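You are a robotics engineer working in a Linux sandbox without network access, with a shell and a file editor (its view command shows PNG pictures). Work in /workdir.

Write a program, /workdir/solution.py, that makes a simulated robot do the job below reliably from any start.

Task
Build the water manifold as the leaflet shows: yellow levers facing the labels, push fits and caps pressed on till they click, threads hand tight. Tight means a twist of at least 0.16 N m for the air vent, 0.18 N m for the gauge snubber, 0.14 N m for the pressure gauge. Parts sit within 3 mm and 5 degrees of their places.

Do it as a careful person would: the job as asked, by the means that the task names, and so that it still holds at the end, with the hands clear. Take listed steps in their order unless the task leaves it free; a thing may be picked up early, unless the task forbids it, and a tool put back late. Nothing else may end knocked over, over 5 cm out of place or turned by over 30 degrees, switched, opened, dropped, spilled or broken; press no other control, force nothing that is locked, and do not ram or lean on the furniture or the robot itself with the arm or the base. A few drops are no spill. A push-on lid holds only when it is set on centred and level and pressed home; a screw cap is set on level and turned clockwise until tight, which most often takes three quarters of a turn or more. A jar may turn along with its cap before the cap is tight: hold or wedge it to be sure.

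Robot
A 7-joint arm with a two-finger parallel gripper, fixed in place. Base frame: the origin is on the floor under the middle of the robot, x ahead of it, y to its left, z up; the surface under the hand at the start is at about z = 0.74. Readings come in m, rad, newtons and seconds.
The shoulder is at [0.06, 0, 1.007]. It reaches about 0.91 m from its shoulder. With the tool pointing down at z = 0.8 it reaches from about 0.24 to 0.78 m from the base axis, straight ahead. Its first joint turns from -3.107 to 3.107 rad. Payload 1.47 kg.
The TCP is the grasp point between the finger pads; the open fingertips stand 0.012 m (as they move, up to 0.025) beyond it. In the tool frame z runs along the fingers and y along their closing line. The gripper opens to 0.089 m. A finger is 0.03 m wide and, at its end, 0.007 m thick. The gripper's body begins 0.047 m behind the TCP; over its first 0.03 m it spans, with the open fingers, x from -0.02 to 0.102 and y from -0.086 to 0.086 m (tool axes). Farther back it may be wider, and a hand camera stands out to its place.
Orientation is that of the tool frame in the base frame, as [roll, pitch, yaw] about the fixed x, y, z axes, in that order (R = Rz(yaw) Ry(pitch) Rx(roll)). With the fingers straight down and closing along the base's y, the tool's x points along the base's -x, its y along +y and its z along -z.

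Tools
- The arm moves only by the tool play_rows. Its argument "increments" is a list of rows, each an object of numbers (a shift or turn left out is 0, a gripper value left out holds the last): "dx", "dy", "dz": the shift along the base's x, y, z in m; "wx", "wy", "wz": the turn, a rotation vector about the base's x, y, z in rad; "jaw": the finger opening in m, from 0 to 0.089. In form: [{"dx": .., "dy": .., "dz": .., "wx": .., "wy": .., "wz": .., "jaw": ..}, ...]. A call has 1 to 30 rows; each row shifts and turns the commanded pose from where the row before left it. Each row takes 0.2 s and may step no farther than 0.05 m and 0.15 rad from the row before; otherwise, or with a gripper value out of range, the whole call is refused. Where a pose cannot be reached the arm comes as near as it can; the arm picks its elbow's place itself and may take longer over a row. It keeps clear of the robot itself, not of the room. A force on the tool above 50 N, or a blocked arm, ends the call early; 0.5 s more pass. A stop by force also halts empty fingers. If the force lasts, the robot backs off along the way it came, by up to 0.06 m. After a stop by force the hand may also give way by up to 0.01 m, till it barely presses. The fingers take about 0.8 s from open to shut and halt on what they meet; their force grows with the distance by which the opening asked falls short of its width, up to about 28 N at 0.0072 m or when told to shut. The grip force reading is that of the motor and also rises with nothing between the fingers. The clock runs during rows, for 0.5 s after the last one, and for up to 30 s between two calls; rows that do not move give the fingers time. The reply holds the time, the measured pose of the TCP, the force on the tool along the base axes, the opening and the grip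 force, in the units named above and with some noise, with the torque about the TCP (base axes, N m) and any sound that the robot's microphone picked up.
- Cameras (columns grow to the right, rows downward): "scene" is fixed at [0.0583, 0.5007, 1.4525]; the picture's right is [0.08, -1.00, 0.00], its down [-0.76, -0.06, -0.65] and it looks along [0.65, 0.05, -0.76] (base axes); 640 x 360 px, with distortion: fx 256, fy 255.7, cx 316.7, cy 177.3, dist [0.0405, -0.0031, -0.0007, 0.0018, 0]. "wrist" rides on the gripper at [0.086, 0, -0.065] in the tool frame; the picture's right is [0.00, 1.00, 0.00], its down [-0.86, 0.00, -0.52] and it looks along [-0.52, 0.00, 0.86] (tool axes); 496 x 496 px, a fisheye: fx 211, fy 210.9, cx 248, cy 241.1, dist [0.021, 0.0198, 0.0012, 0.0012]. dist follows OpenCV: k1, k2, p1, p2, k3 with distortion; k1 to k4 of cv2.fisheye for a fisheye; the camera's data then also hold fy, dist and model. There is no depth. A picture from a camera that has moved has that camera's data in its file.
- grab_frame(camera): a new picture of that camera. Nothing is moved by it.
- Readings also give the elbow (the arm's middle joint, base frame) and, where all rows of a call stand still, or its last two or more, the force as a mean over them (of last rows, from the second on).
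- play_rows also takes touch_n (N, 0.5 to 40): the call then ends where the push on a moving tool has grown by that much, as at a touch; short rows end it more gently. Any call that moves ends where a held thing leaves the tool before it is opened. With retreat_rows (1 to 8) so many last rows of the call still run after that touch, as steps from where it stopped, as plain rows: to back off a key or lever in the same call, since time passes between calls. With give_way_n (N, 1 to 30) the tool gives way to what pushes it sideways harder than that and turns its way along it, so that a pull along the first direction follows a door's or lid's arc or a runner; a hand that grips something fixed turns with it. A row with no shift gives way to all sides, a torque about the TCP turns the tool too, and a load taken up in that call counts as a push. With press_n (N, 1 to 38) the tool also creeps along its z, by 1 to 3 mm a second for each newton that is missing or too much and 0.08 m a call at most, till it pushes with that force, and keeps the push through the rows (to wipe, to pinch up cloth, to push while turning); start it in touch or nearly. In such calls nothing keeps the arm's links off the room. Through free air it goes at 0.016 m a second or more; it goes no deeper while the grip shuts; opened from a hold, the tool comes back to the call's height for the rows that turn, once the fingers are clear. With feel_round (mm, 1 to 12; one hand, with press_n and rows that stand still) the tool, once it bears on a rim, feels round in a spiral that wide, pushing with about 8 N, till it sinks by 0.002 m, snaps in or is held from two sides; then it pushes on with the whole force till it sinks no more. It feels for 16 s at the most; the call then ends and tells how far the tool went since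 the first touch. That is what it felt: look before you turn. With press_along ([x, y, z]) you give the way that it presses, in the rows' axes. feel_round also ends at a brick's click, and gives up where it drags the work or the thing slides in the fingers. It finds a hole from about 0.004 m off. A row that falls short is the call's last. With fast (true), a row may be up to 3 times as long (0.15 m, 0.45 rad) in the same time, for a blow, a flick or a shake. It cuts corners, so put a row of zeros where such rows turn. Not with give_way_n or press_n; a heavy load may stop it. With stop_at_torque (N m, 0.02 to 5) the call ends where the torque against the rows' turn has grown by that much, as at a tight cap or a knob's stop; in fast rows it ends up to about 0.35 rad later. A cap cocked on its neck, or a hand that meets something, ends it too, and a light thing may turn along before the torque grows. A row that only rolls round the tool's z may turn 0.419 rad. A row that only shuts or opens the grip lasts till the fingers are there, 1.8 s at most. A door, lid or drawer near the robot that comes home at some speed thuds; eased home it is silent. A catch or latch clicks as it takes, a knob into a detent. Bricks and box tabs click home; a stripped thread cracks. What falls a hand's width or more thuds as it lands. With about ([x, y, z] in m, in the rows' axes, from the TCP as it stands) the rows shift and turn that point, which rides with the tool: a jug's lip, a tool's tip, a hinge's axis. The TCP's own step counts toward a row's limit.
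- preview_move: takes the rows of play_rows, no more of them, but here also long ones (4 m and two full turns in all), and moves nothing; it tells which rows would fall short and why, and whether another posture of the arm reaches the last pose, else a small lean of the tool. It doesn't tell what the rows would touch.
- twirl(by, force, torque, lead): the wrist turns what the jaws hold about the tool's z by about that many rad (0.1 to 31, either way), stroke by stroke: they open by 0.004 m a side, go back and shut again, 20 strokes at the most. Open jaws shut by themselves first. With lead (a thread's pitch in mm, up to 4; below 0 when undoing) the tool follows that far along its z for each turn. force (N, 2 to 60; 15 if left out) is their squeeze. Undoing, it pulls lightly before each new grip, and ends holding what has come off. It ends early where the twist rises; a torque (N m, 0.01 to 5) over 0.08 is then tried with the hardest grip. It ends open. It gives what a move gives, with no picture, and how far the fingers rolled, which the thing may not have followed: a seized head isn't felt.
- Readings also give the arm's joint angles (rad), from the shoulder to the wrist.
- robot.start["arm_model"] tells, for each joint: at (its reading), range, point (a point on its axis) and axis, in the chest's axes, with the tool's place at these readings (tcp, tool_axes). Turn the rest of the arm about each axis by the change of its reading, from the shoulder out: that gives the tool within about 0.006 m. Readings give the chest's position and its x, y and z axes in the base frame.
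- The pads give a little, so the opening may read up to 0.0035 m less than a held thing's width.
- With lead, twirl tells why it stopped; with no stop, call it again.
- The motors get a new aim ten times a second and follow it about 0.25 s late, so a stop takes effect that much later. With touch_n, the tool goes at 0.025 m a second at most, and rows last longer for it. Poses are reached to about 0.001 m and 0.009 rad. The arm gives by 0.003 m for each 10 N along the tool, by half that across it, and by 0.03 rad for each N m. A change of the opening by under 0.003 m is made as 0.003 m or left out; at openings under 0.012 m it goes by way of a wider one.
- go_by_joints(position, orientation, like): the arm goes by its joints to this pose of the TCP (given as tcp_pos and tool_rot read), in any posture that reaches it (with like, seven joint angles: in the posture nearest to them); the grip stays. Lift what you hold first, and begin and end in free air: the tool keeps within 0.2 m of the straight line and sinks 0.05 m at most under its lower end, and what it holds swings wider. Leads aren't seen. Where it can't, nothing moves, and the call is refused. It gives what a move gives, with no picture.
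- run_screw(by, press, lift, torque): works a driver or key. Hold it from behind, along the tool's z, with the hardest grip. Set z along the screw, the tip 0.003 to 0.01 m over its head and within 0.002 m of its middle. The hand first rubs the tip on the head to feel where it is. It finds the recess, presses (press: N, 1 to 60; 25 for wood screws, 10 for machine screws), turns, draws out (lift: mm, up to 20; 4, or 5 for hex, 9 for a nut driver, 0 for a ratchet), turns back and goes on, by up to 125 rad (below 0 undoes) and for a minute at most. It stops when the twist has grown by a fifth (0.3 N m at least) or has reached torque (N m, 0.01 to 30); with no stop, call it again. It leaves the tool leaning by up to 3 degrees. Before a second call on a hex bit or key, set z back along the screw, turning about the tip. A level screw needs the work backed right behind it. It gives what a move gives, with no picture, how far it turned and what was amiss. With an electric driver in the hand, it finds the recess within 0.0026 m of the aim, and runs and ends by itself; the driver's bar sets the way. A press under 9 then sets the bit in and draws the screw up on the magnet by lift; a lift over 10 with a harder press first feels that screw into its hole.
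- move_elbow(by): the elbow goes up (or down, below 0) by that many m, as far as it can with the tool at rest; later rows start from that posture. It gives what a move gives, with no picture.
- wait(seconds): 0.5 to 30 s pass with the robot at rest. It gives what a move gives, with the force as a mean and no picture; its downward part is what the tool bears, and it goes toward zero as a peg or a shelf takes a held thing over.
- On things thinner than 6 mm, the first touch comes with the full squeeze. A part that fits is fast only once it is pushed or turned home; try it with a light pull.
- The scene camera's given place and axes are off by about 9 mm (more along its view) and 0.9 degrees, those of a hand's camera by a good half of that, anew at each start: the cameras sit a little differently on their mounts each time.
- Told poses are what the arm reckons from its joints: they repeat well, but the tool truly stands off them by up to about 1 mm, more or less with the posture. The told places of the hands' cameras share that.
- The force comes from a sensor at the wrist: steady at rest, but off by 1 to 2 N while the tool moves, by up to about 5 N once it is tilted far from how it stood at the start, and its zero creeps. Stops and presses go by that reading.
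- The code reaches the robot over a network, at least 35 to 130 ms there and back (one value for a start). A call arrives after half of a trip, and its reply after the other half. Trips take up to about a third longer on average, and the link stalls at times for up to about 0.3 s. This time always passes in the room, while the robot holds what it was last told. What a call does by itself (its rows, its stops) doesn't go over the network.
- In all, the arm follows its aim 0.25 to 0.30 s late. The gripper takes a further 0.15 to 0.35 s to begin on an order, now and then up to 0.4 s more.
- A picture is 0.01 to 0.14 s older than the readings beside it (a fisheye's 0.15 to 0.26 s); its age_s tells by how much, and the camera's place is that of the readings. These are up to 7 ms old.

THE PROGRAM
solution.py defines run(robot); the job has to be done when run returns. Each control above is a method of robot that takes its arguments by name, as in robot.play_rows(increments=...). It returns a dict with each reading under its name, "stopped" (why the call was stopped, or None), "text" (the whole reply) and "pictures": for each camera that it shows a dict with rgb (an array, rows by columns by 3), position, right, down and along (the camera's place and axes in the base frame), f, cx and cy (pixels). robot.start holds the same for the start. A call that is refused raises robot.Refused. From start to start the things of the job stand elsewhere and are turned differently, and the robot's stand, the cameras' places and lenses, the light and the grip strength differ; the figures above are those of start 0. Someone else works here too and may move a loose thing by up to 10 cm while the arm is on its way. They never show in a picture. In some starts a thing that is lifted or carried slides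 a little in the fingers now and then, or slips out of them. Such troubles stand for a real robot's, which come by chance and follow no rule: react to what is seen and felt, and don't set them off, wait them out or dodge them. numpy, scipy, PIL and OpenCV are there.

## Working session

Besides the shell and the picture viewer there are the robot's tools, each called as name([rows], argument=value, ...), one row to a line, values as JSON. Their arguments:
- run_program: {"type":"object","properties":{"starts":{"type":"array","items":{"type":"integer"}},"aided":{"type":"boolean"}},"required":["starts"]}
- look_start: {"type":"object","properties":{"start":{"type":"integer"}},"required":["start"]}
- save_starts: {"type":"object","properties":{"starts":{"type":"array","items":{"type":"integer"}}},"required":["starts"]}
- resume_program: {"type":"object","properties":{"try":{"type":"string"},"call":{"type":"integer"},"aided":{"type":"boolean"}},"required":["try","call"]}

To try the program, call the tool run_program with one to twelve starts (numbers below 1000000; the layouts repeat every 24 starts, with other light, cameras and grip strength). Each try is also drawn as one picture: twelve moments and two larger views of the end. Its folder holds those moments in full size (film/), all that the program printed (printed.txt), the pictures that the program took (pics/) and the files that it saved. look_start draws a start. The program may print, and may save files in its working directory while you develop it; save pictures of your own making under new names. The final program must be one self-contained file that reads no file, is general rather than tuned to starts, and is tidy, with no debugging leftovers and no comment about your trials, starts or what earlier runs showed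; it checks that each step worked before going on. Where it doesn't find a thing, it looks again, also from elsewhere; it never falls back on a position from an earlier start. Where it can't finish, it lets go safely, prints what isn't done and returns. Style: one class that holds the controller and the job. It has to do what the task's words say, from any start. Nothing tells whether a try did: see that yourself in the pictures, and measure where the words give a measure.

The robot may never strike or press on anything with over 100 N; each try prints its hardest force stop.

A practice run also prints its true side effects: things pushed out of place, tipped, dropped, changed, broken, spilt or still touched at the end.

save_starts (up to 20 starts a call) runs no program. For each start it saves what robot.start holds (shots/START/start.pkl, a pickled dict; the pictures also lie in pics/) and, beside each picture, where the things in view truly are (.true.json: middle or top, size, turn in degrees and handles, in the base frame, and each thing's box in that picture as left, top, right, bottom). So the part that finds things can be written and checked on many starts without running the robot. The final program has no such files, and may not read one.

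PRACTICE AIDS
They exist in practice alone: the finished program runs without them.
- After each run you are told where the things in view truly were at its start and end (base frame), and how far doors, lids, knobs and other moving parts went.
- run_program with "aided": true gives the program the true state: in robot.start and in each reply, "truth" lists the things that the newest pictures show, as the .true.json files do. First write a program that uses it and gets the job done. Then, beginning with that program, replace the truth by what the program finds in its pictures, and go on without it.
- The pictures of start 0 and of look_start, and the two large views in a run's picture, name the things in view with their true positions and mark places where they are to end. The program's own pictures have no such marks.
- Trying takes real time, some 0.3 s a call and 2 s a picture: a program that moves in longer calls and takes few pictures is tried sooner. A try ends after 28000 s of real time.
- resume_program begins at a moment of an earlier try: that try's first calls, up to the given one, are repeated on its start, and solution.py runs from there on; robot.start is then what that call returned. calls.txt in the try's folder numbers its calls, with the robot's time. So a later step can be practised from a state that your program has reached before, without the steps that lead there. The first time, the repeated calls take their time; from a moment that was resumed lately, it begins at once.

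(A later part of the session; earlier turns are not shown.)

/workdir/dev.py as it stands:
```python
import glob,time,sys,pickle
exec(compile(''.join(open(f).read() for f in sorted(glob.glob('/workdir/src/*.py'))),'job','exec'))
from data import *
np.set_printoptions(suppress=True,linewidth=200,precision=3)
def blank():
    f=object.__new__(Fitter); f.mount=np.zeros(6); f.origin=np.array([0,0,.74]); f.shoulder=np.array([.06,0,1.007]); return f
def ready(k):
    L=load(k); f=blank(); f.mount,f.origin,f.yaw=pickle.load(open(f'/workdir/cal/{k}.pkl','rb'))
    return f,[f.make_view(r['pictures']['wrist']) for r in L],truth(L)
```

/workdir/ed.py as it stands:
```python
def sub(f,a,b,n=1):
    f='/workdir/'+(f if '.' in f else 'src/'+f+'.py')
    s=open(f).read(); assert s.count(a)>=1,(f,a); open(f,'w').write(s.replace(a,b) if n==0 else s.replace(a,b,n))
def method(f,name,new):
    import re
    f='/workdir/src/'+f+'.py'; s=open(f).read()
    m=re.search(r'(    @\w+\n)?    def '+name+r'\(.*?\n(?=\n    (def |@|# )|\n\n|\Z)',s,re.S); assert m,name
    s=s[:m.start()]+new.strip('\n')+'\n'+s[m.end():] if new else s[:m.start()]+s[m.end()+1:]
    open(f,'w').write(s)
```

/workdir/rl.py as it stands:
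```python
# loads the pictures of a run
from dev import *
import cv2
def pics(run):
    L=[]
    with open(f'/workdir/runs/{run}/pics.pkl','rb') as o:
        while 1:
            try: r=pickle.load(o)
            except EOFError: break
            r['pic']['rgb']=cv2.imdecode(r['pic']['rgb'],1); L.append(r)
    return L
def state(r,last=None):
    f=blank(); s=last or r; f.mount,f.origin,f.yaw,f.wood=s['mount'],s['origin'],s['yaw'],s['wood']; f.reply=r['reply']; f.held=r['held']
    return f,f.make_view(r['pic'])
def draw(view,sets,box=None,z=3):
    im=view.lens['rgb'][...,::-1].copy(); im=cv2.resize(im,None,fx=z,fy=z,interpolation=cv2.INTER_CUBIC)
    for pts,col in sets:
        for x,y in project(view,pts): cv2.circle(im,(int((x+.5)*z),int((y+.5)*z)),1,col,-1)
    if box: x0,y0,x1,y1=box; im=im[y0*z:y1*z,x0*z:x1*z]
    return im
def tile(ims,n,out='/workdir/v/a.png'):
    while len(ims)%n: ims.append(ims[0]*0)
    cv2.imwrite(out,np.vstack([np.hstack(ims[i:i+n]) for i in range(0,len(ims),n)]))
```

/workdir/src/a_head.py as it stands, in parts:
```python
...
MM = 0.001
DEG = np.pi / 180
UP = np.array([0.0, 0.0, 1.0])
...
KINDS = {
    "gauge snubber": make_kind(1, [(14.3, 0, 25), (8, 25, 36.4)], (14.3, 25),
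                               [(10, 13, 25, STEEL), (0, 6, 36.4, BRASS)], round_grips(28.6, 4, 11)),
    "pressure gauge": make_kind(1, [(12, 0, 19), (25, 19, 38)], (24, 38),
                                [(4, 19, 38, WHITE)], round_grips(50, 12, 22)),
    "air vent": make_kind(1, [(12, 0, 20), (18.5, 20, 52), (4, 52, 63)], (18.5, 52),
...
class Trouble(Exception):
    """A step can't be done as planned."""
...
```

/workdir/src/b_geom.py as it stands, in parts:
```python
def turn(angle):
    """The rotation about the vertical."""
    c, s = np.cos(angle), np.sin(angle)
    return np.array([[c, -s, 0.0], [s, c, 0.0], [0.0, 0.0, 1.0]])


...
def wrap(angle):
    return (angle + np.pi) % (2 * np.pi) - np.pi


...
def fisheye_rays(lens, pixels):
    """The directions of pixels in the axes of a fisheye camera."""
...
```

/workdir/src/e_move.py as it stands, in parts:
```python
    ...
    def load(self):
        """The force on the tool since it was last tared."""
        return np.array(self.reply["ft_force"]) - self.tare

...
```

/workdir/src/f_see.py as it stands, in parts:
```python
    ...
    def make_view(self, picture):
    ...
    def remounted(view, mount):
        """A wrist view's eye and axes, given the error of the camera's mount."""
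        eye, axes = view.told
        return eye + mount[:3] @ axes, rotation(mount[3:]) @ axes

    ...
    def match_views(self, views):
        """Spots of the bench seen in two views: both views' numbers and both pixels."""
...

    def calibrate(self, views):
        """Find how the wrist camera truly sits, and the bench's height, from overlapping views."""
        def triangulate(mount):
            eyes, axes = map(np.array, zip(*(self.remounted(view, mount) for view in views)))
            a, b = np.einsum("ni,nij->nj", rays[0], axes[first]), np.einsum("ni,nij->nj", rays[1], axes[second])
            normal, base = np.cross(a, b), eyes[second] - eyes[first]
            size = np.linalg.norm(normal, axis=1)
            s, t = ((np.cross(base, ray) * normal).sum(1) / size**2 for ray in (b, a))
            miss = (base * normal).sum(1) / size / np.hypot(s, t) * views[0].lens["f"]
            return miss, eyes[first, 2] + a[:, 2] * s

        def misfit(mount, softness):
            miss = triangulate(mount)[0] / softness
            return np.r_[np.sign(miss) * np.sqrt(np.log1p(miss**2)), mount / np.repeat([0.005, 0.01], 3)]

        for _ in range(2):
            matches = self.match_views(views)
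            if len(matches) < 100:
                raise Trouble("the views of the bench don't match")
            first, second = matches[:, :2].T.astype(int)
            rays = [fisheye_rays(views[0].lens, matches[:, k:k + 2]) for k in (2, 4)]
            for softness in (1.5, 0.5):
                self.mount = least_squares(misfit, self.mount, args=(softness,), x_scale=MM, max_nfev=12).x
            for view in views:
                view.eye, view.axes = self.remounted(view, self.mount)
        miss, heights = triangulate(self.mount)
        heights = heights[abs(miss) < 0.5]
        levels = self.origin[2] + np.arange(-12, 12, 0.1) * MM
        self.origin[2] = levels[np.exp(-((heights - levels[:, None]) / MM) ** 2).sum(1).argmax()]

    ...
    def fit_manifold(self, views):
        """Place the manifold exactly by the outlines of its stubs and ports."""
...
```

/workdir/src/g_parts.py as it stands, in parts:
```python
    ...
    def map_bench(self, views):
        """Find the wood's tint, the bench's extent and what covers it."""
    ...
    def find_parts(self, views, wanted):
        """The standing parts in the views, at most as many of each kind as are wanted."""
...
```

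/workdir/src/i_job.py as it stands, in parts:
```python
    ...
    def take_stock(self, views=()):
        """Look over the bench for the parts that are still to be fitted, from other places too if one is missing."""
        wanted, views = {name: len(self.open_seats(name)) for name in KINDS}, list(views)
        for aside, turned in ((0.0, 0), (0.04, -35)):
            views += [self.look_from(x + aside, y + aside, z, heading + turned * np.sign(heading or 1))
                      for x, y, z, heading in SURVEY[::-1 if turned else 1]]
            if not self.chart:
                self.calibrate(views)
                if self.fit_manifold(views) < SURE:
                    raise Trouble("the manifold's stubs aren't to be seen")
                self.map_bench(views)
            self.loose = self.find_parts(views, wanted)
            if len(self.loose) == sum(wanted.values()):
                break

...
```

```bash
cd /workdir; cat > tv.py <<'EOF'
# trace view: python3 tv.py run from to   (call numbers); without numbers only the headline lines
import sys,re
L=open(f'/workdir/runs/{sys.argv[1]}/trace.txt').read().split('\n')
for l in L:
    if not l.strip() or not l.split()[0].isdigit(): 
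        if l.strip(): print(l[:200])
        continue
    n=int(l.split()[0])
    if re.match(r'\d+ \d+    ',l) and 'stock' not in sys.argv: continue
    if len(sys.argv)>3 and sys.argv[2].isdigit():
        if not int(sys.argv[2])<=n<=int(sys.argv[3]): continue
    elif l.startswith('    ') or len(l.split())==3: continue
    l=re.sub(r"stopped in row (\d+): the force on the tool changed.*?['\"](?=[],])",r"TOUCH\1",l)
    l=re.sub(r"stopped in row (\d+): the torque.*?['\"](?=[],])",r"TORQ\1",l)
    l=l.replace("{'stop_at_torque': ",'{sat ').replace("'touch_n': ",'tn ').replace(", 'press_along': [0, 0, -1]",'')
    print(re.sub(r'\s+',' ',l).replace('[ ','[')[:int(220)])
EOF
python3 tv.py 019_start0; python3 tv.py 019_start0 58 125
```

```text
50 81 STOCK 20 origin [624.9 442.8 737.9] yaw 315.00 mount [-0. -2.3 0.4 4. 4.4 12.8]
50 81 MOVE fit gauge snubber [23.6 -153.5 0. ] yaw 45.0 tilt 0.0 > [165. -0. 58.] lean 25 h 4 ahead 0 flat 0 head 0 cost 2.1
53 108 LOCATE gauge snubber 0.20 [-0.1 -0. 0. ]
60 119 HOLD gauge snubber str 0 foot fw -0.2 up 0.0 tilt 0.0 yaw -0.0
394 514 SCREWED 26.38226146161773
399 520 INSPECT ('gauge snubber [165. 0. 58.] yaw 0.0 tilt 0.0', 'rise -0.0', '0.27') clicked False
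399 520 MOVE fit pressure gauge [223.8 -161.8 0. ] yaw 45.0 tilt 0.0 > [165. -0. 84.] lean 25 h 12 ahead 0 flat 0 head -30 cost 1.1
402 525 LOCATE pressure gauge 0.18 [-0.6 -0.2 0. ]
409 537 HOLD pressure gauge str 0 foot fw -0.1 up -0.2 tilt -0.1 yaw -0.0
637 838 TROUBLE in screw_on the pressure gauge isn't between the fingers
640 843 TROUBLE in take_stock the arm was stopped: stopped in row 5: the force on the tool passed its limit at 53 N (the readings are from after the stop); the commanded pose is now the measured one
 58 118.2 12 foot [164.9 0.4 80.2] e [0.1 0.3 -0.3] F [-0.3 0.4 -0.7] T -0.03 g 28.8 j3 0.3 
60 119 HOLD gauge snubber str 0 foot fw -0.2 up 0.0 tilt 0.0 yaw -0.0
 61 120.1 1 foot [164.7 0.2 73.5] e [-0.2 0.3 0. ] F [0.3 -0.2 0. ] T 0.03 g 28.8 j3 0.3 
 62 121.3 1 {tn 4} foot [164.1 0.5 65.2] e [-0.4 0.8 7.2] F [0. 0. 1.1] T 0.03 g 28.8 j3 0.3 ["TOUCH1]
 63 124.7 14 {sat 0.18} foot [164.3 0.1 64.9] e [0.6 -0.1 0.1] F [1.6 1.4 0. ] T 0.06 g 28.8 j3 -0.5 
 64 129.3 14 tcp [166.6 -5.5 97.3] e [-0.5 0.3 -0.2] F [-1.7 0.3 1.5] T 0.02 g 28.8 j3 0.3 
 65 132.7 14 {sat 0.18} foot [164. 0.1 64.8] e [0.4 0. 0.4] F [2.6 1.7 1. ] T 0.05 g 28.8 j3 -0.5 
 66 137.5 14 tcp [166.6 -5.5 97.6] e [-0.5 0.3 0.5] F [-1.8 0.5 2. ] T 0.03 g 28.8 j3 0.3 
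 67 140.9 14 {sat 0.18} foot [164.3 -0.2 64.7] e [0.4 -0.3 0.7] F [2.8 1.9 1.1] T 0.07 g 28.8 j3 -0.5 
 68 145.7 14 tcp [166.7 -5.4 97.1] e [-0.3 0.3 0.4] F [-1. 1.1 1.9] T 0.01 g 28.8 j3 0.4 
 69 149.1 14 {sat 0.18} foot [164.3 0. 64.4] e [0.5 -0.2 0.8] F [3.2 2. 1.5] T 0.09 g 28.8 j3 -0.5 
 70 153.9 14 tcp [166.7 -6.1 96.8] e [-0.8 -0.2 0.5] F [-0.8 0.2 1.5] T 0.01 g 28.8 j3 0.3 
 71 157.3 14 {sat 0.18} foot [163.6 -0.3 63.9] e [-0.1 0. 0.7] F [-0.6 0.3 2.2] T 0.0 g 28.8 j3 -0.5 
 72 161.9 14 tcp [166.7 -6. 96.3] e [-0.8 -0.1 0.4] F [-2.9 -0.6 2.2] T 0.01 g 28.8 j3 0.3 
 73 165.2 14 {sat 0.18} foot [163.8 0. 63.6] e [0.3 0.2 0.8] F [-0.2 0.6 2.9] T 0.02 g 28.8 j3 -0.5 
 74 170.0 14 tcp [166.6 -5.5 95.4] e [-0.5 0.3 -0.1] F [-2.5 0.5 1.9] T 0.01 g 28.8 j3 0.4 
 75 173.4 14 {sat 0.18} foot [164.2 -0.1 62.5] e [0.3 -0.2 0.1] F [2.5 1.7 1.5] T 0.06 g 28.8 j3 -0.5 
 76 178.2 14 tcp [166.9 -5.6 95.2] e [-0.3 0. 0.1] F [-1.8 -0.1 1.2] T 0.02 g 28.8 j3 0.3 
 77 181.6 14 {sat 0.18} foot [163.8 -0.2 62.2] e [0.2 -0.1 0.2] F [-0.8 0.2 1.2] T 0.06 g 28.8 j3 -0.5 
 78 186.2 14 tcp [166.5 -5.2 95. ] e [-0.3 0.6 0.3] F [-0.2 2.3 1.4] T 0.0 g 28.8 j3 0.3 
 79 189.6 14 {sat 0.18} foot [164.7 0.3 61.9] e [1. -0.3 0.3] F [1.3 1.5 1.5] T 0.06 g 28.8 j3 -0.5 
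 80 194.2 14 tcp [166.8 -5.7 94.6] e [-0.5 0. 0.3] F [-0.9 0.1 1.5] T 0.02 g 28.8 j3 0.3 
 81 197.6 14 {sat 0.18} foot [164. -0.2 61.7] e [0.2 -0.2 0.5] F [2.6 1.5 1.3] T 0.08 g 28.8 j3 -0.5 
 82 202.6 14 tcp [166.6 -5.7 94.2] e [-0.6 0.2 0.3] F [-1.1 0.2 2.2] T 0.02 g 28.8 j3 0.3 
 83 205.9 14 {sat 0.18} foot [164.1 -0. 61.5] e [0.4 0. 0.7] F [1.8 1.3 2.1] T 0.06 g 28.8 j3 -0.5 
 84 210.8 14 tcp [166.6 -5.4 94.2] e [-0.4 0.4 0.7] F [-2.1 0.1 2. ] T 0.0 g 28.8 j3 0.3 
 85 213.9 14 {sat 0.18} foot [164.4 -0.1 61.4] e [0.1 -1.7 1. ] F [0.3 1.6 1.7] T -0.18 g 28.8 j3 -0.4 ['TORQ13]
 86 214.9 1 {sat 0.18} foot [164.5 0.1 61.4] e [0.1 -0.1 0. ] F [0.5 0.8 1.4] T -0.21 g 28.8 j3 -0.4 ['TORQ1]
 87 215.8 1 {sat 0.18} foot [164.6 0.1 61.4] e [0.1 -0.2 0. ] F [0.3 0.7 0.9] T -0.25 g 28.8 j3 -0.4 ['TORQ1]
 88 216.8 1 {sat 0.18} foot [164.6 0. 61.4] e [0. -0.2 0. ] F [0.3 0. 1.7] T -0.19 g 28.8 j3 -0.4 ['TORQ1]
 89 217.7 1 {sat 0.18} foot [164.5 0. 61.4] e [0. -0.2 0. ] F [-0.2 -0.1 1.3] T -0.21 g 28.8 j3 -0.4 ['TORQ1]
 90 218.7 1 {sat 0.18} foot [164.5 0. 61.2] e [-0.1 -0.2 -0.2] F [0.6 -0.1 1.5] T -0.24 g 28.8 j3 -0.4 ['TORQ1]
 91 219.6 1 {sat 0.18} foot [164.5 -0.1 61.2] e [-0.1 -0.2 0. ] F [-0.1 0.2 1.2] T -0.22 g 28.8 j3 -0.4 ['TORQ1]
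 92 220.6 1 {sat 0.18} foot [164.6 0. 61.2] e [0. -0.2 0. ] F [-0.6 -0.3 1.2] T -0.27 g 28.8 j3 -0.5 ['TORQ1]
 93 221.5 1 {sat 0.18} foot [164.5 -0. 61.2] e [-0.1 -0.2 0. ] F [0.1 0.2 1.2] T -0.2 g 28.8 j3 -0.5 ['TORQ1]
 94 222.5 1 {sat 0.18} foot [164.5 -0.1 61.2] e [-0.1 -0.2 0. ] F [-0.1 -0.3 1.4] T -0.26 g 28.8 j3 -0.5 ['TORQ1]
 95 223.4 1 {sat 0.18} foot [164.6 0.1 61.3] e [0.1 -0.2 0. ] F [0.4 -0.1 1.3] T -0.17 g 28.8 j3 -0.5 ['TORQ1]
 96 224.4 1 {sat 0.18} foot [164.9 0.2 61.3] e [0.1 -0.4 0. ] F [0.2 -0.4 1.3] T -0.18 g 28.8 j3 -0.5 ['TORQ1]
 97 225.3 1 {sat 0.18} foot [165.1 0.3 61.2] e [0.1 -0.3 -0.1] F [0.1 -0.6 1.4] T -0.12 g 28.8 j3 -0.5 ['TORQ1]
 98 226.2 1 {sat 0.18} foot [165.2 0.3 61.2] e [0. -0.4 0. ] F [0.2 -0.4 1.4] T -0.15 g 28.8 j3 -0.5 ['TORQ1]
 99 227.1 1 {sat 0.18} foot [165.3 0.3 61.2] e [0. -0.3 0. ] F [0.4 -0.5 1.3] T -0.13 g 28.8 j3 -0.5 ['TORQ1]
 100 228.0 1 {sat 0.18} foot [165.4 0.4 61.2] e [0.1 -0.2 0. ] F [0.4 -0.6 1.4] T -0.08 g 28.8 j3 -0.5 ['TORQ1]
 101 232.9 13 tcp [166. -4.3 94.2] e [-0.7 0.1 0.4] F [-0.8 -0.3 1.2] T 0.0 g 28.8 j3 0.4 
 102 233.8 1 {sat 0.18} foot [163.7 1.6 61.6] e [-0.5 0.2 0.4] F [-1.1 -0.5 1.8] T -0.2 g 28.8 j3 0.4 ['TORQ1]
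 103 234.8 1 {sat 0.18} foot [163.6 1.7 61.6] e [0.2 0.1 0. ] F [-0.5 -0.3 1.5] T -0.15 g 28.8 j3 0.3 ['TORQ1]
 104 235.7 1 {sat 0.18} foot [163.6 1.8 61.6] e [0.2 0. 0. ] F [-0.7 -0.3 1.5] T -0.17 g 28.8 j3 0.3 ['TORQ1]
 105 236.6 1 {sat 0.18} foot [163.6 1.9 61.6] e [0.2 -0.1 0. ] F [-0.8 -0.3 1.3] T -0.18 g 28.8 j3 0.3 ['TORQ1]
 106 237.5 1 {sat 0.18} foot [163.6 1.9 61.6] e [0.2 0. 0. ] F [-0.7 -0.2 1.7] T -0.17 g 28.8 j3 0.3 ['TORQ1]
 107 238.4 1 {sat 0.18} foot [163.6 2.1 61.6] e [0.2 0.1 0. ] F [-0.5 0. 1.7] T -0.19 g 28.8 j3 0.3 ['TORQ1]
 108 239.3 1 {sat 0.18} foot [163.6 2.2 61.6] e [0.2 0. 0. ] F [-1.3 0. 2.1] T -0.19 g 28.8 j3 0.3 ['TORQ1]
 109 240.2 1 {sat 0.18} foot [163.7 1.8 61.6] e [-0.1 -0.4 0. ] F [-1.4 -0.4 2.2] T -0.17 g 28.8 j3 0.3 ['TORQ1]
 110 241.2 1 {sat 0.18} foot [163.6 2.1 61.6] e [0.3 0.1 0. ] F [-0.5 0.1 1.5] T -0.23 g 28.8 j3 0.3 ['TORQ1]
 111 242.1 1 {sat 0.18} foot [163.6 2.3 61.6] e [0.2 0.1 0. ] F [-0.6 0. 1.4] T -0.19 g 28.8 j3 0.3 ['TORQ1]
 112 243.1 1 {sat 0.18} foot [163.8 2.6 61.5] e [0.5 0. -0.1] F [-0.7 -0.5 1.3] T -0.23 g 28.8 j3 0.3 ['TORQ1]
 113 244.0 1 {sat 0.18} foot [163.8 2.9 61.5] e [0.3 0.2 0. ] F [-0.2 -0.1 1.3] T -0.23 g 28.8 j3 0.3 ['TORQ1]
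 114 244.9 1 {sat 0.18} foot [164. 2.5 61.5] e [0. -0.5 0. ] F [-1.3 -0.3 2.1] T -0.32 g 28.8 j3 0.3 ['TORQ1]
 115 245.9 1 {sat 0.18} foot [164. 2.2 61.5] e [0. -0.3 0. ] F [-1.3 -0.7 1.6] T -0.25 g 28.8 j3 0.3 ['TORQ1]
 116 246.8 1 {sat 0.18} foot [164. 1.9 61.7] e [-0.1 -0.2 0.2] F [-1.1 -0.7 1.3] T -0.32 g 28.8 j3 0.3 ['TORQ1]
 117 247.8 1 {sat 0.18} foot [164.1 1.5 61.7] e [-0.1 -0.4 0. ] F [-1.2 -1.1 1.3] T -0.3 g 28.8 j3 0.3 ['TORQ1]
 118 248.8 1 {sat 0.18} foot [164.2 1.1 61.4] e [-0.1 -0.4 -0.3] F [-1.2 -0.8 1.5] T -0.25 g 28.8 j3 0.3 ['TORQ1]
 119 249.8 1 {sat 0.18} foot [164.2 0.9 61.3] e [0. -0.3 -0.1] F [-1.3 -0.5 1.2] T -0.29 g 28.8 j3 0.2 ['TORQ1]
 120 250.8 1 {sat 0.18} foot [164.3 0.7 61.3] e [0. -0.3 0. ] F [-0.6 -0.3 1.5] T -0.26 g 28.8 j3 0.2 ['TORQ1]
 121 251.7 1 {sat 0.18} foot [164.4 0.7 61.3] e [0.1 -0.1 0. ] F [-0.5 -0.8 1.2] T -0.32 g 28.8 j3 0.2 ['TORQ1]
 122 252.7 1 {sat 0.18} foot [164.3 1. 61.2] e [0.2 0.1 -0.1] F [-0.4 0.4 1.2] T -0.26 g 28.4 j3 0.2 ['TORQ1]
 123 253.6 1 {sat 0.18} foot [164.5 1. 61.2] e [0.2 -0.2 0. ] F [-0.8 0.5 1.4] T -0.31 g 28.4 j3 0.2 ['TORQ1]
 124 254.6 1 {sat 0.18} foot [164.3 1. 61.4] e [0. 0. 0.2] F [-0.4 -0.8 1.3] T -0.33 g 28.4 j3 0.2 ['TORQ1]
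 125 255.5 1 {sat 0.18} foot [164.3 1.2 61.4] e [0.2 0. 0. ] F [-0.3 0.3 1. ] T -0.24 g 28.4 j3 0.2 ['TORQ1]
```

```bash
cd /workdir; for s in 25 26 27 29; do echo == $s; python3 tv.py 019_start$s; done
```

```text
== 25
54 97 STOCK 20 origin [483. 373.1 739.8] yaw 315.03 mount [7.5 -1. -2.8 -2.5 4.4 5.5]
54 97 MOVE fit gauge snubber [-171.3 -89.1 0. ] yaw 45.0 tilt 0.0 > [165. 0. 58.] lean 25 h 4 ahead 0 flat 0 head 142 cost 2.2
57 125 LOCATE gauge snubber 0.25 [-1. -0.8 0. ]
64 138 HOLD gauge snubber str 0 foot fw 0.0 up 0.4 tilt 0.0 yaw 0.1
137 275 SCREWED 20.21141690809319
142 281 INSPECT ('gauge snubber [165.6 0. 58.1] yaw 0.0 tilt 0.0', 'rise 0.1', '0.27') clicked False
142 281 MOVE fit pressure gauge [250.8 -239.9 0. ] yaw 45.0 tilt 0.0 > [165. 0. 84.] lean 25 h 12 ahead 0 flat 0 head -45 cost 0.1
145 286 LOCATE pressure gauge 0.21 [1.2 -0.9 0. ]
154 300 HOLD pressure gauge str 0 foot fw -0.4 up 0.3 tilt 0.0 yaw -0.1
382 590 TROUBLE in screw_on the pressure gauge isn't between the fingers
483 762 STOCK 19 origin [483. 373.1 739.8] yaw 315.03 mount [7.5 -1. -2.8 -2.5 4.4 5.5]
483 762 TROUBLE in next_move there is no pressure gauge within grasp
584 955 STOCK 19 origin [483. 373.1 739.8] yaw 315.03 mount [7.5 -1. -2.8 -2.5 4.4 5.5]
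584 955 TROUBLE in fit the pressure gauge couldn't be fitted
== 26
52 89 STOCK 20 origin [378.3 604. 747.6] yaw 0.02 mount [-0.9 -6.1 2.7 -1.2 -2.1 -2.1]
52 89 MOVE fit gauge snubber [30.6 -137.8 0. ] yaw -0.0 tilt 0.0 > [165. -0. 58.] lean 25 h 4 ahead 0 flat 0 head -8 cost 2.2
55 116 LOCATE gauge snubber 0.21 [0.1 0.3 0. ]
66 131 HOLD gauge snubber str 0 foot fw 0.0 up 0.0 tilt 0.0 yaw -0.0
255 410 SCREWED 23.17076697526004
260 418 INSPECT ('gauge snubber [165.2 -0. 57.8] yaw 0.0 tilt 0.0', 'rise -0.2', '0.27') clicked False
260 418 MOVE fit pressure gauge [204.6 -214.2 0. ] yaw -0.0 tilt 0.0 > [165. -0. 84.] lean 25 h 12 ahead 0 flat 0 head -53 cost 3.0
263 424 LOCATE pressure gauge 0.25 [1.8 -0.8 0. ]
270 436 HOLD pressure gauge str 0 foot fw -0.1 up 0.1 tilt -0.1 yaw -0.0
481 754 TROUBLE in screw_on the pressure gauge isn't between the fingers
530 836 STOCK 19 origin [378.3 604. 747.6] yaw 0.02 mount [-0.9 -6.1 2.7 -1.2 -2.1 -2.1]
530 836 TROUBLE in next_move there is no pressure gauge within grasp
580 934 STOCK 19 origin [378.3 604. 747.6] yaw 0.02 mount [-0.9 -6.1 2.7 -1.2 -2.1 -2.1]
580 934 TROUBLE in fit the pressure gauge couldn't be fitted
== 27
54 95 STOCK 20 origin [482.8 373.1 736.3] yaw 315.02 mount [2.4 -2.9 0.1 5.4 -0.6 -7.1]
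54 95 MOVE fit gauge snubber [228.1 -232.5 0. ] yaw 45.0 tilt 0.0 > [165. -0. 58.] lean 25 h 4 ahead 0 flat 0 head -38 cost 1.0
59 127 LOCATE gauge snubber 0.14 [-0.4 -0.6 0. ]
66 140 HOLD gauge snubber str 0 foot fw -0.2 up 0.2 tilt 0.0 yaw -0.0
325 509 TROUBLE in screw_on the gauge snubber isn't between the fingers
429 687 STOCK 19 origin [482.8 373.1 736.3] yaw 315.02 mount [2.4 -2.9 0.1 5.4 -0.6 -7.1]
429 687 TROUBLE in next_move there is no gauge snubber within grasp
532 886 STOCK 19 origin [482.8 373.1 736.3] yaw 315.02 mount [2.4 -2.9 0.1 5.4 -0.6 -7.1]
532 886 TROUBLE in fit the gauge snubber couldn't be fitted
== 29
54 98 STOCK 20 origin [481.3 443.1 750.8] yaw 315.05 mount [0.1 2.6 1. -6.4 -0.4 -12.7]
54 98 MOVE fit gauge snubber [230.2 -245.5 0. ] yaw 44.9 tilt 0.0 > [165. 0. 58.] lean 25 h 4 ahead 0 flat 0 head -30 cost 1.0
57 126 LOCATE gauge snubber 0.18 [0.4 0.2 0. ]
64 139 HOLD gauge snubber str 0 foot fw -0.0 up 0.2 tilt -0.0 yaw -0.0
284 426 TROUBLE in screw_on the gauge snubber isn't between the fingers
384 605 STOCK 19 origin [481.3 443.1 750.8] yaw 315.05 mount [0.1 2.6 1. -6.4 -0.4 -12.7]
384 605 TROUBLE in next_move there is no gauge snubber within grasp
483 794 STOCK 19 origin [481.3 443.1 750.8] yaw 315.05 mount [0.1 2.6 1. -6.4 -0.4 -12.7]
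483 794 TROUBLE in fit the gauge snubber couldn't be fitted
```

```bash
cd /workdir; for s in 0 25 26 27 29; do echo == $s; grep -h heard runs/019_start$s/trace.txt | cut -c1-250 | head -5; done; python3 - <<'EOF'
import re
for s,a,b in ((0,125,640),(27,66,326)):
    o=[]
    for l in open(f'/workdir/runs/019_start{s}/trace.txt'):
        m=re.match(r'    (\d+) .* T (\S+) g (\S+)',l)
        if m and a<=int(m[1])<=b: o.append(('|' if ' tcp ' in l else '')+str(round(float(m[2])*100)))
    print(s,' '.join(o))
EOF
python3 tv.py 019_start0 409 422; python3 tv.py 019_start0 628 641; python3 - <<'EOF'
import pickle
for k in [0]+list(range(25,36)):
    m,o,y=pickle.load(open(f'/workdir/cal/{k}.pkl','rb')); print(round(o[2]*1e3,1),end=' ')
EOF
```

```text
== 0
== 25
== 26
== 27
== 29
0 -24 -18 -18 -18 -11 -15 -13 -12 -17 -10 -10 -12 -12 -12 -12 -14 -17 -22 -24 -24 -30 -24 -21 -23 -23 -25 -25 -29 4 -33 -34 -33 -25 -24 -23 -10 -19 -21 -11 -9 -11 -12 -21 -18 -23 -11 -24 -26 -31 -21 -20 -29 -27 -29 6 -23 -15 -23 -23 -27 -6 -15 -12 -1 -11 0 -8 -13 -16 -21 -18 -19 -20 -11 -28 -21 -24 -16 -20 -24 -20 4 |3 -1 -33 -22 -27 -35 -20 -23 -17 -17 -16 -20 -12 -24 -26 -18 -27 -27 -23 -27 -25 -26 -29 -28 -32 -1 -31 -23 -28 -21 -26 -21 -18 -15 -12 -14 -14 -18 -18 -23 -18 -23 -26 -24 -34 -27 -25 -18 -28 -27 -20 -33 -26 -28 -23 -33 -23 -18 -4 -11 -1 -10 -12 -18 -19 -18 -25 -14 -23 -15 -25 -28 -21 -24 -21 -25 -25 -30 -18 -30 -29 -30 -23 -26 -22 -22 -13 -20 -10 -14 -17 -17 -24 -20 -12 -24 -27 -20 -25 -17 -27 -16 -22 -21 7 |1 -37 -27 -36 -30 -19 -32 -22 -20 -15 -17 -15 -2 -20 -24 -5 -31 -16 -26 -30 -11 -32 -27 -30 -34 -2 -29 -22 -29 -31 -27 -29 -23 -22 -23 -1 -12 -12 -15 -12 -17 -11 -24 -21 -22 -25 -28 -25 -22 -33 -29 -24 -22 -8 -25 -24 -25 -26 -22 -20 -13 -16 -3 -6 -13 -12 -18 -17 -19 -19 -12 -18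 -21 -23 -22 -25 -29 -27 -20 19 32 45 -16 |1 |1 |-1 |0 |3 |4 |3 2 -1 -1 -2 10 |-2 10 |-2 11 |0 6 |0 9 |2 9 |-3 10 |2 7 |-2 5 |-1 12 |0 4 5 4 3 3 11 |2 -19 -11 -10 -6 -8 -17 -8 -7 -4 |0 -1 -5 -4 -16 0 -18 -1 -6 -3 -11 1 -7 -7 -6 -11 -5 -7 -10 -7 -8 -14 -11 -13 -10 -10 -5 -8 -5 -12 4 -10 9 -6 7 -5 0 -12 -1 -4 -2 -4 -2 -1 -3 -7 -5 -11 -8 -6 -4 -6 -16 -14 -12 -8 -19 -8 -12 3 -3 0 -3 1 0 1 1 -2 0 -2 -1 -3 -1 0 -4 -5 -11 -3 -10 -11 -12 -20 -4 -15 -6 -13 -8 -10 -4 -9 0 -3 0 0 2 -2 -2 1 1 -5 -6 5 -4 -14 -1 1 0 0 4 0 -18 -5 -12 -12 -11 -14 -10 -13 -12 -4 -5 4 |2 -8 -3 -3 -1 1 1 1 -2 -1 -1 -3 0 0 1 1 1 -7 -2 -3 -16 -8 -11 -14 -14 -15 -6 -15 -4 -13 -3 -12 -7 -11 -6 -7 -11 -5 -5 -5 -3 -3 1 1 5 4 2 1 1 -1 -9 2 -9 -13 -11 -9 -9 -11 -5 -12 -7 -8 -9 -5 -8 7 10 -1 |3 |4 |19
27 -1 -1 -2 0 3 3 |3 7 |5 2 |6 4 |3 2 2 -4 |-4 0 -8 -8 -10 -11 -13 -17 12 -2 |-3 -5 4 -1 |-5 -1 |-6 -1 13 -1 |-6 -4 15 -1 |-3 -4 -2 -4 |-5 -2 |-4 -34 -27 -33 -23 -30 -28 -18 -24 -17 -5 -11 -7 -10 -9 -9 -9 -7 -7 -8 -7 -9 -8 -11 -11 -13 -11 -11 -11 -11 -10 -18 -12 -19 -15 -19 -17 -14 -18 -20 -13 -22 -20 -25 -26 -27 -29 -8 11 -19 -21 -18 -18 -2 -23 -23 -19 -20 -10 -3 16 -15 -13 -15 -15 -16 -12 -11 -8 -21 -21 -16 -17 -20 -20 -16 -22 -29 -29 -23 15 -1 -7 -13 -5 -1 -6 -8 -2 2 -8 -8 -13 -3 -12 -7 -9 -15 -19 -11 -19 1 -16 -11 -18 -17 -11 -19 -26 -14 -27 -27 -27 -17 -33 -30 12 |-5 -15 -8 -10 -11 -6 -6 -10 -9 -7 -8 -7 -6 -5 -9 -6 -9 -11 -13 -12 -12 -14 -14 -12 -13 -13 -16 -12 -17 -16 -14 -19 -30 -23 -21 -22 -30 -25 -30 -21 1 12 -5 -5 -15 -14 -12 -14 -14 -17 -2 1 -2 -11 -2 -16 -10 -1 -18 -13 -16 -19 -9 -13 -21 -17 -24 -22 -12 -27 -24 -26 -28 -28 -12 |-11 7 1 -22 -15 -12 -19 -5 3 -12 -11 -6 -2 -16 -6 -18 -16 -20 -19 8 -6 |-5
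409 537 HOLD pressure gauge str 0 foot fw -0.1 up -0.2 tilt -0.1 yaw -0.0
 410 538.0 1 foot [164.6 0. 99.6] e [-0.2 0.2 0.1] F [0.1 0.4 0.1] T -0.01 g 49.2 j3 0.4 
 411 539.4 1 {tn 4} foot [164.1 -0.1 90.4] e [-0.6 0.4 6.5] F [-0.2 0.1 0.9] T -0.02 g 49.2 j3 0.4 ["TOUCH1]
 412 542.8 14 {sat 0.18} foot [164.3 -0. 90.3] e [0.6 0.4 0.3] F [3.3 3.5 -1.2] T 0.1 g 49.2 j3 -0.4 
 413 549.1 14 tcp [166.4 -5. 129.1] e [-0.6 0.3 0.4] F [-0.3 0.4 1. ] T -0.02 g 48.8 j3 0.4 
 414 552.5 14 {sat 0.18} foot [163.9 -0.1 90.2] e [0.3 0.8 0.6] F [3.2 2.6 0.6] T 0.1 g 48.8 j3 -0.4 
 415 558.3 14 tcp [166.9 -5.2 128.8] e [-0.4 -0.2 0.5] F [-0.1 0.3 1. ] T -0.02 g 49.2 j3 0.4 
 416 561.9 14 {sat 0.18} foot [164. -0.1 89.9] e [0.2 0.7 0.7] F [3.6 2. 0.5] T 0.11 g 49.2 j3 -0.4 
 417 567.4 14 tcp [166.7 -5.4 127.9] e [-0.7 -0.2 -0. ] F [-0.3 0. 0.8] T 0.0 g 49.2 j3 0.4 
 418 570.8 14 {sat 0.18} foot [163.7 -0.2 89.1] e [0.1 1. 0.3] F [-0.3 1.7 0.7] T 0.06 g 49.2 j3 -0.3 
 419 576.3 14 tcp [166.6 -5.4 128.2] e [-0.7 -0.1 0.7] F [0.1 0.1 0.6] T 0.0 g 49.2 j3 0.4 
 420 579.7 14 {sat 0.18} foot [163.7 -0.2 89.1] e [-0.1 0.8 0.7] F [1.8 1.7 1. ] T 0.09 g 49.2 j3 -0.3 
 421 585.2 14 tcp [166.7 -5. 127.3] e [-0.4 0.1 0.2] F [1.1 2.9 1. ] T 0.02 g 49.2 j3 0.4 
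 422 588.6 14 {sat 0.18} foot [164.1 0.1 88.7] e [0.5 0.6 0.7] F [3.2 1.8 0.5] T 0.09 g 49.2 j3 -0.3 
 628 829.4 1 {sat 0.18} foot [169.7 22.6 86.5] e [0.1 0.7 0.1] F [1.3 0.5 0.8] T -0.05 g 48.4 j3 0.1 ['TORQ1]
 629 830.3 1 {sat 0.18} foot [170. 23. 86.6] e [0. 0.9 0.1] F [1.9 1. 0.4] T -0.12 g 48.4 j3 0.1 ['TORQ1]
 630 831.2 1 {sat 0.18} foot [170.3 23.3 86.6] e [-0.1 0.9 0. ] F [1.9 0.6 0.8] T -0.07 g 48.4 j3 0.1 ['TORQ1]
 631 832.1 1 {sat 0.18} foot [170.6 23.9 86.7] e [0. 1.1 0. ] F [2.4 1. 0.7] T -0.08 g 48.0 j3 0.1 ['TORQ1]
 632 833.0 1 {sat 0.18} foot [171.1 24.5 86.8] e [0.3 1.1 0.1] F [1.8 1. 1.1] T -0.09 g 48.0 j3 0.1 ['TORQ1]
 633 833.9 1 {sat 0.18} foot [171.3 25. 86.8] e [0. 1.1 0.1] F [2.2 0.8 1. ] T -0.05 g 47.6 j3 0.1 ['TORQ1]
 634 834.8 1 {sat 0.18} foot [171.8 25.2 87. ] e [-0.1 0.9 0.1] F [2.5 0.8 1.1] T -0.08 g 47.6 j3 0.1 ['TORQ1]
 635 835.9 1 {sat 0.18} foot [173. 25.7 87.4] e [0.6 0.5 0.4] F [1.2 -0.4 1.5] T 0.07 g 46.8 j3 0.1 ['TORQ1]
 636 836.9 1 {sat 0.18} foot [174.2 26.5 87.6] e [0.9 0.6 0.2] F [1.1 0.3 1.8] T 0.1 g 46.0 j3 0.1 ['TORQ1]
 637 837.9 1 {sat 0.18} foot [175.3 27.1 88. ] e [0.7 0.8 0.4] F [2.2 0.4 1.4] T -0.01 g 44.8 j3 0.1 ['TORQ1]
637 838 TROUBLE in screw_on the pressure gauge isn't between the fingers
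637 838 recover
 638 839.1 1 tcp [173.2 20.7 126.7] e [-1. 0. 0.1] F [0. -0.2 0.8] T 0.03 g 54.8 j3 0.1 
 639 840.9 1 tcp [173.2 20.7 131.3] e [-1. 0. -0.] F [0.4 -0.3 0.8] T 0.04 g 54.8 j3 0.1 
 640 843.0 15 tcp [147.8 21.6 128.9] e [273. -257.6 -43.3] F [4.7 -2.5 -0.3] T 0.19 g 88.8 j3 0.1 ['stopped in row 5: the force on the tool passed its limit at 53 N (the readings are from after the stop); the commanded p
640 843 TROUBLE in take_stock the arm was stopped: stopped in row 5: the force on the tool passed its limit at 53 N (the readings are from after the stop); the commanded pose is now the measured one
 641 846.6 12 tcp [-1.9 -204.8 242. ] e [-1. 1.8 -0.2] F [0.3 0. 0.8] T 0.02 g 88.8 j3 0.4 
740.9 740.3 740.0 740.5 740.1 740.3 740.1 740.0 740.1 739.8 740.1 740.5 
```

```bash
cd /workdir; python3 - <<'EOF'
from ed import *
method('f_see','calibrate','''
    def calibrate(self, views):
        """Find how the wrist camera truly sits: rays to the same spot have to meet, most of them on the bench."""
        def misfit(mount, softness):
            eyes, axes = map(np.array, zip(*(self.remounted(view, mount) for view in views)))
            a, b = np.einsum("ni,nij->nj", rays[0], axes[first]), np.einsum("ni,nij->nj", rays[1], axes[second])
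            normal, base = np.cross(a, b), eyes[second] - eyes[first]
            size = np.linalg.norm(normal, axis=1)
            s, t = ((np.cross(base, ray) * normal).sum(1) / size**2 for ray in (b, a))
            apart, height = (base * normal).sum(1) / size, eyes[first, 2] + a[:, 2] * s - self.origin[2]
            miss = np.r_[apart, height * size / 2] / np.tile(np.hypot(s, t), 2) * views[0].lens["f"] / softness
            return np.r_[np.sign(miss) * np.sqrt(np.log1p(miss**2)), mount / np.repeat([0.005, 0.01], 3)]

        for _ in range(2):
            matches = self.match_views(views)
            if len(matches) < 100:
                raise Trouble("the views of the bench don't match")
            first, second = matches[:, :2].T.astype(int)
            rays = [fisheye_rays(views[0].lens, matches[:, k:k + 2]) for k in (2, 4)]
            for softness in (1.5, 0.5):
                self.mount = least_squares(misfit, self.mount, args=(softness,), x_scale=MM, max_nfev=12).x
            for view in views:
                view.eye, view.axes = self.remounted(view, self.mount)
''')
EOF
cat > t22.py <<'EOF'
from rl import *
def score(f,V,T):
    f.map_bench(V); P=f.find_parts(V,{n:k.count for n,k in KINDS.items()}); E=[]
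    for p in P:
        mid=p.pos+p.rot@[0,-.0045*(p.name=='valve'),KINDS[p.name].height/2]
        t=min(T,key=lambda t:np.linalg.norm(t['centre']-mid)); e=(mid-t['centre'])*1e3
        if np.linalg.norm(e)<8: E.append(e[:2])
    E=np.array(E); return len(P),E.mean(0).round(2),E.std(0).round(2)
for a in sys.argv[1:]:
    if a.isdigit(): f,V,T=ready(int(a)); T=None
    else: L=pics(a); f,_=state(L[17]); V=[f.make_view(r['pic']) for r in L[:16]]; T=L[5]['truth']
    old=f.mount*1e3; o=f.origin.copy(); f.mount=np.zeros(6); f.origin=np.r_[o[:2],.74]
    V=[f.make_view(v.lens) for v in V]
    f.calibrate(V); s=f.fit_manifold(V); print(a,old.round(1),'->',(f.mount*1e3).round(1),(f.origin*1e3).round(1),round(f.yaw/DEG,2),round(s,2),T and score(f,V,T),flush=True)
EOF
(python3 t22.py 019_start0 019_start25 019_start26 0 25 26 > /tmp/a &  python3 t22.py 019_start27 019_start29 27 29 >/tmp/b; wait; cat /tmp/a /tmp/b)
```

```text
019_start0 [-0.  -2.3  0.4  4.   4.4 12.8] -> [ 0.  -2.4 10.3  2.5  4.6 12.8] [625.2 442.6 740. ] 315.09 0.05 (13, array([0.17, 0.92]), array([1.21, 0.96]))
019_start25 [ 7.5 -1.  -2.8 -2.5  4.4  5.5] -> [ 7.4 -0.9 -1.2 -3.1  4.2  5.5] [483.  373.1 740. ] 315.05 0.16 (20, array([0.13, 0.1 ]), array([0.36, 0.52]))
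019_start26 [-0.9 -6.1  2.7 -1.2 -2.1 -2.1] -> [-0.8 -6.5 11.4 -1.6 -1.7 -2.2] [378.5 604.  740. ] 0.0 0.18 (20, array([ 0.86, -1.04]), array([0.73, 0.56]))
0 [ 0.2 -1.7 -2.4  2.9  5.3 12.9] -> [ 0.3 -2.6 -0.9  5.7  5.9 12.8] [625.  442.8 740. ] 314.96 0.18 None
25 [ 7.6 -1.  -2.9 -1.3  5.2  6.3] -> [ 7.5 -1.7 -1.1  0.8  5.3  6.1] [483.  373.1 740. ] 315.03 0.17 None
26 [-0.5 -6.5 10.2 -1.3 -0.8 -2.1] -> [-0.5 -6.8 10.9 -0.2 -0.3 -2. ] [378.4 604.1 740. ] 0.04 0.19 None
019_start27 [ 2.4 -2.9  0.1  5.4 -0.6 -7.1] -> [ 2.4 -3.3  8.9  5.3 -0.4 -7. ] [482.5 371.6 740. ] 315.56 0.04 (12, array([0.  , 0.73]), array([0.71, 0.76]))
019_start29 [  0.1   2.6   1.   -6.4  -0.4 -12.7] -> [  0.1   1.8  13.1  -6.   -0.6 -12.8] [481.3 443.1 740. ] 315.07 0.19 (20, array([-1.41, -0.49]), array([0.38, 0.51]))
27 [ 2.3 -2.4 -4.4  5.  -1.2 -5.6] -> [ 2.4 -3.  -2.5  6.9 -0.8 -5.5] [482.7 373.  740. ] 314.98 0.17 None
29 [ -0.4   1.4  11.1  -4.1  -1.9 -13. ] -> [ -0.3   1.   12.2  -2.9  -1.5 -12.9] [481.5 443.4 740. ] 315.1 0.19 None
```

```bash
cd /workdir; cat > t23.py <<'EOF'
from rl import *
f,V,T=ready(0)
for v in V:
    print(((v.eye-f.origin)@turn(f.yaw)*1e3).round(), 'view tilt',round(np.arcsin(-v.axes[1]@-UP*-1)/DEG), 'head',round(wrap(np.arctan2(*v.axes[0][1::-1])-f.yaw)/DEG))
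for run in ('019_start0','019_start27','019_start26'):
    L=pics(run); f,_=state(L[17]); V=[f.make_view(r['pic']) for r in L[:16]]
    m=f.match_views(V); first,second=m[:,:2].T.astype(int); rays=[fisheye_rays(V[0].lens,m[:,k:k+2]) for k in (2,4)]
    eyes=np.array([v.eye for v in V]); axes=np.array([v.axes for v in V])
    a, b = np.einsum("ni,nij->nj", rays[0], axes[first]), np.einsum("ni,nij->nj", rays[1], axes[second])
    normal, base = np.cross(a, b), eyes[second] - eyes[first]; size = np.linalg.norm(normal, axis=1)
    s = (np.cross(base, b) * normal).sum(1) / size**2; h=eyes[first,2]+a[:,2]*s
    print(run,len(m),np.histogram(h*1e3,np.arange(730,766,2))[0])
EOF
python3 t23.py
```

```text
[ -1. -55. 422.] view tilt 0 head 1
[-244.   53.  271.] view tilt 4 head 31
[-123.   34.  251.] view tilt 0 head -24
[-25.  -6. 232.] view tilt -11 head 31
[ 98.  34. 251.] view tilt 7 head -29
[217.  24. 261.] view tilt -3 head 1
[ 277. -116.  261.] view tilt -6 head -49
[ 207. -235.  251.] view tilt 4 head 1
[  94. -136.  240.] view tilt -11 head 61
[  26. -265.  251.] view tilt 0 head 1
[ -71. -127.  250.] view tilt -16 head -59
[-133. -266.  261.] view tilt 4 head 1
[-265. -228.  261.] view tilt 0 head 56
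[-244.  -97.  261.] view tilt -11 head 1
019_start0 1136 [  7  11  25 271 206  39  22  27  27 110 244  66  30  15   7   6   3]
019_start27 1174 [ 17  36 167 267  49  34  24  27  71 270 131  16  22   6   7   4   0]
019_start26 1326 [  5   0   2   5   4   7  11  33 433 180  38  24  26  20 138 257  78]
```

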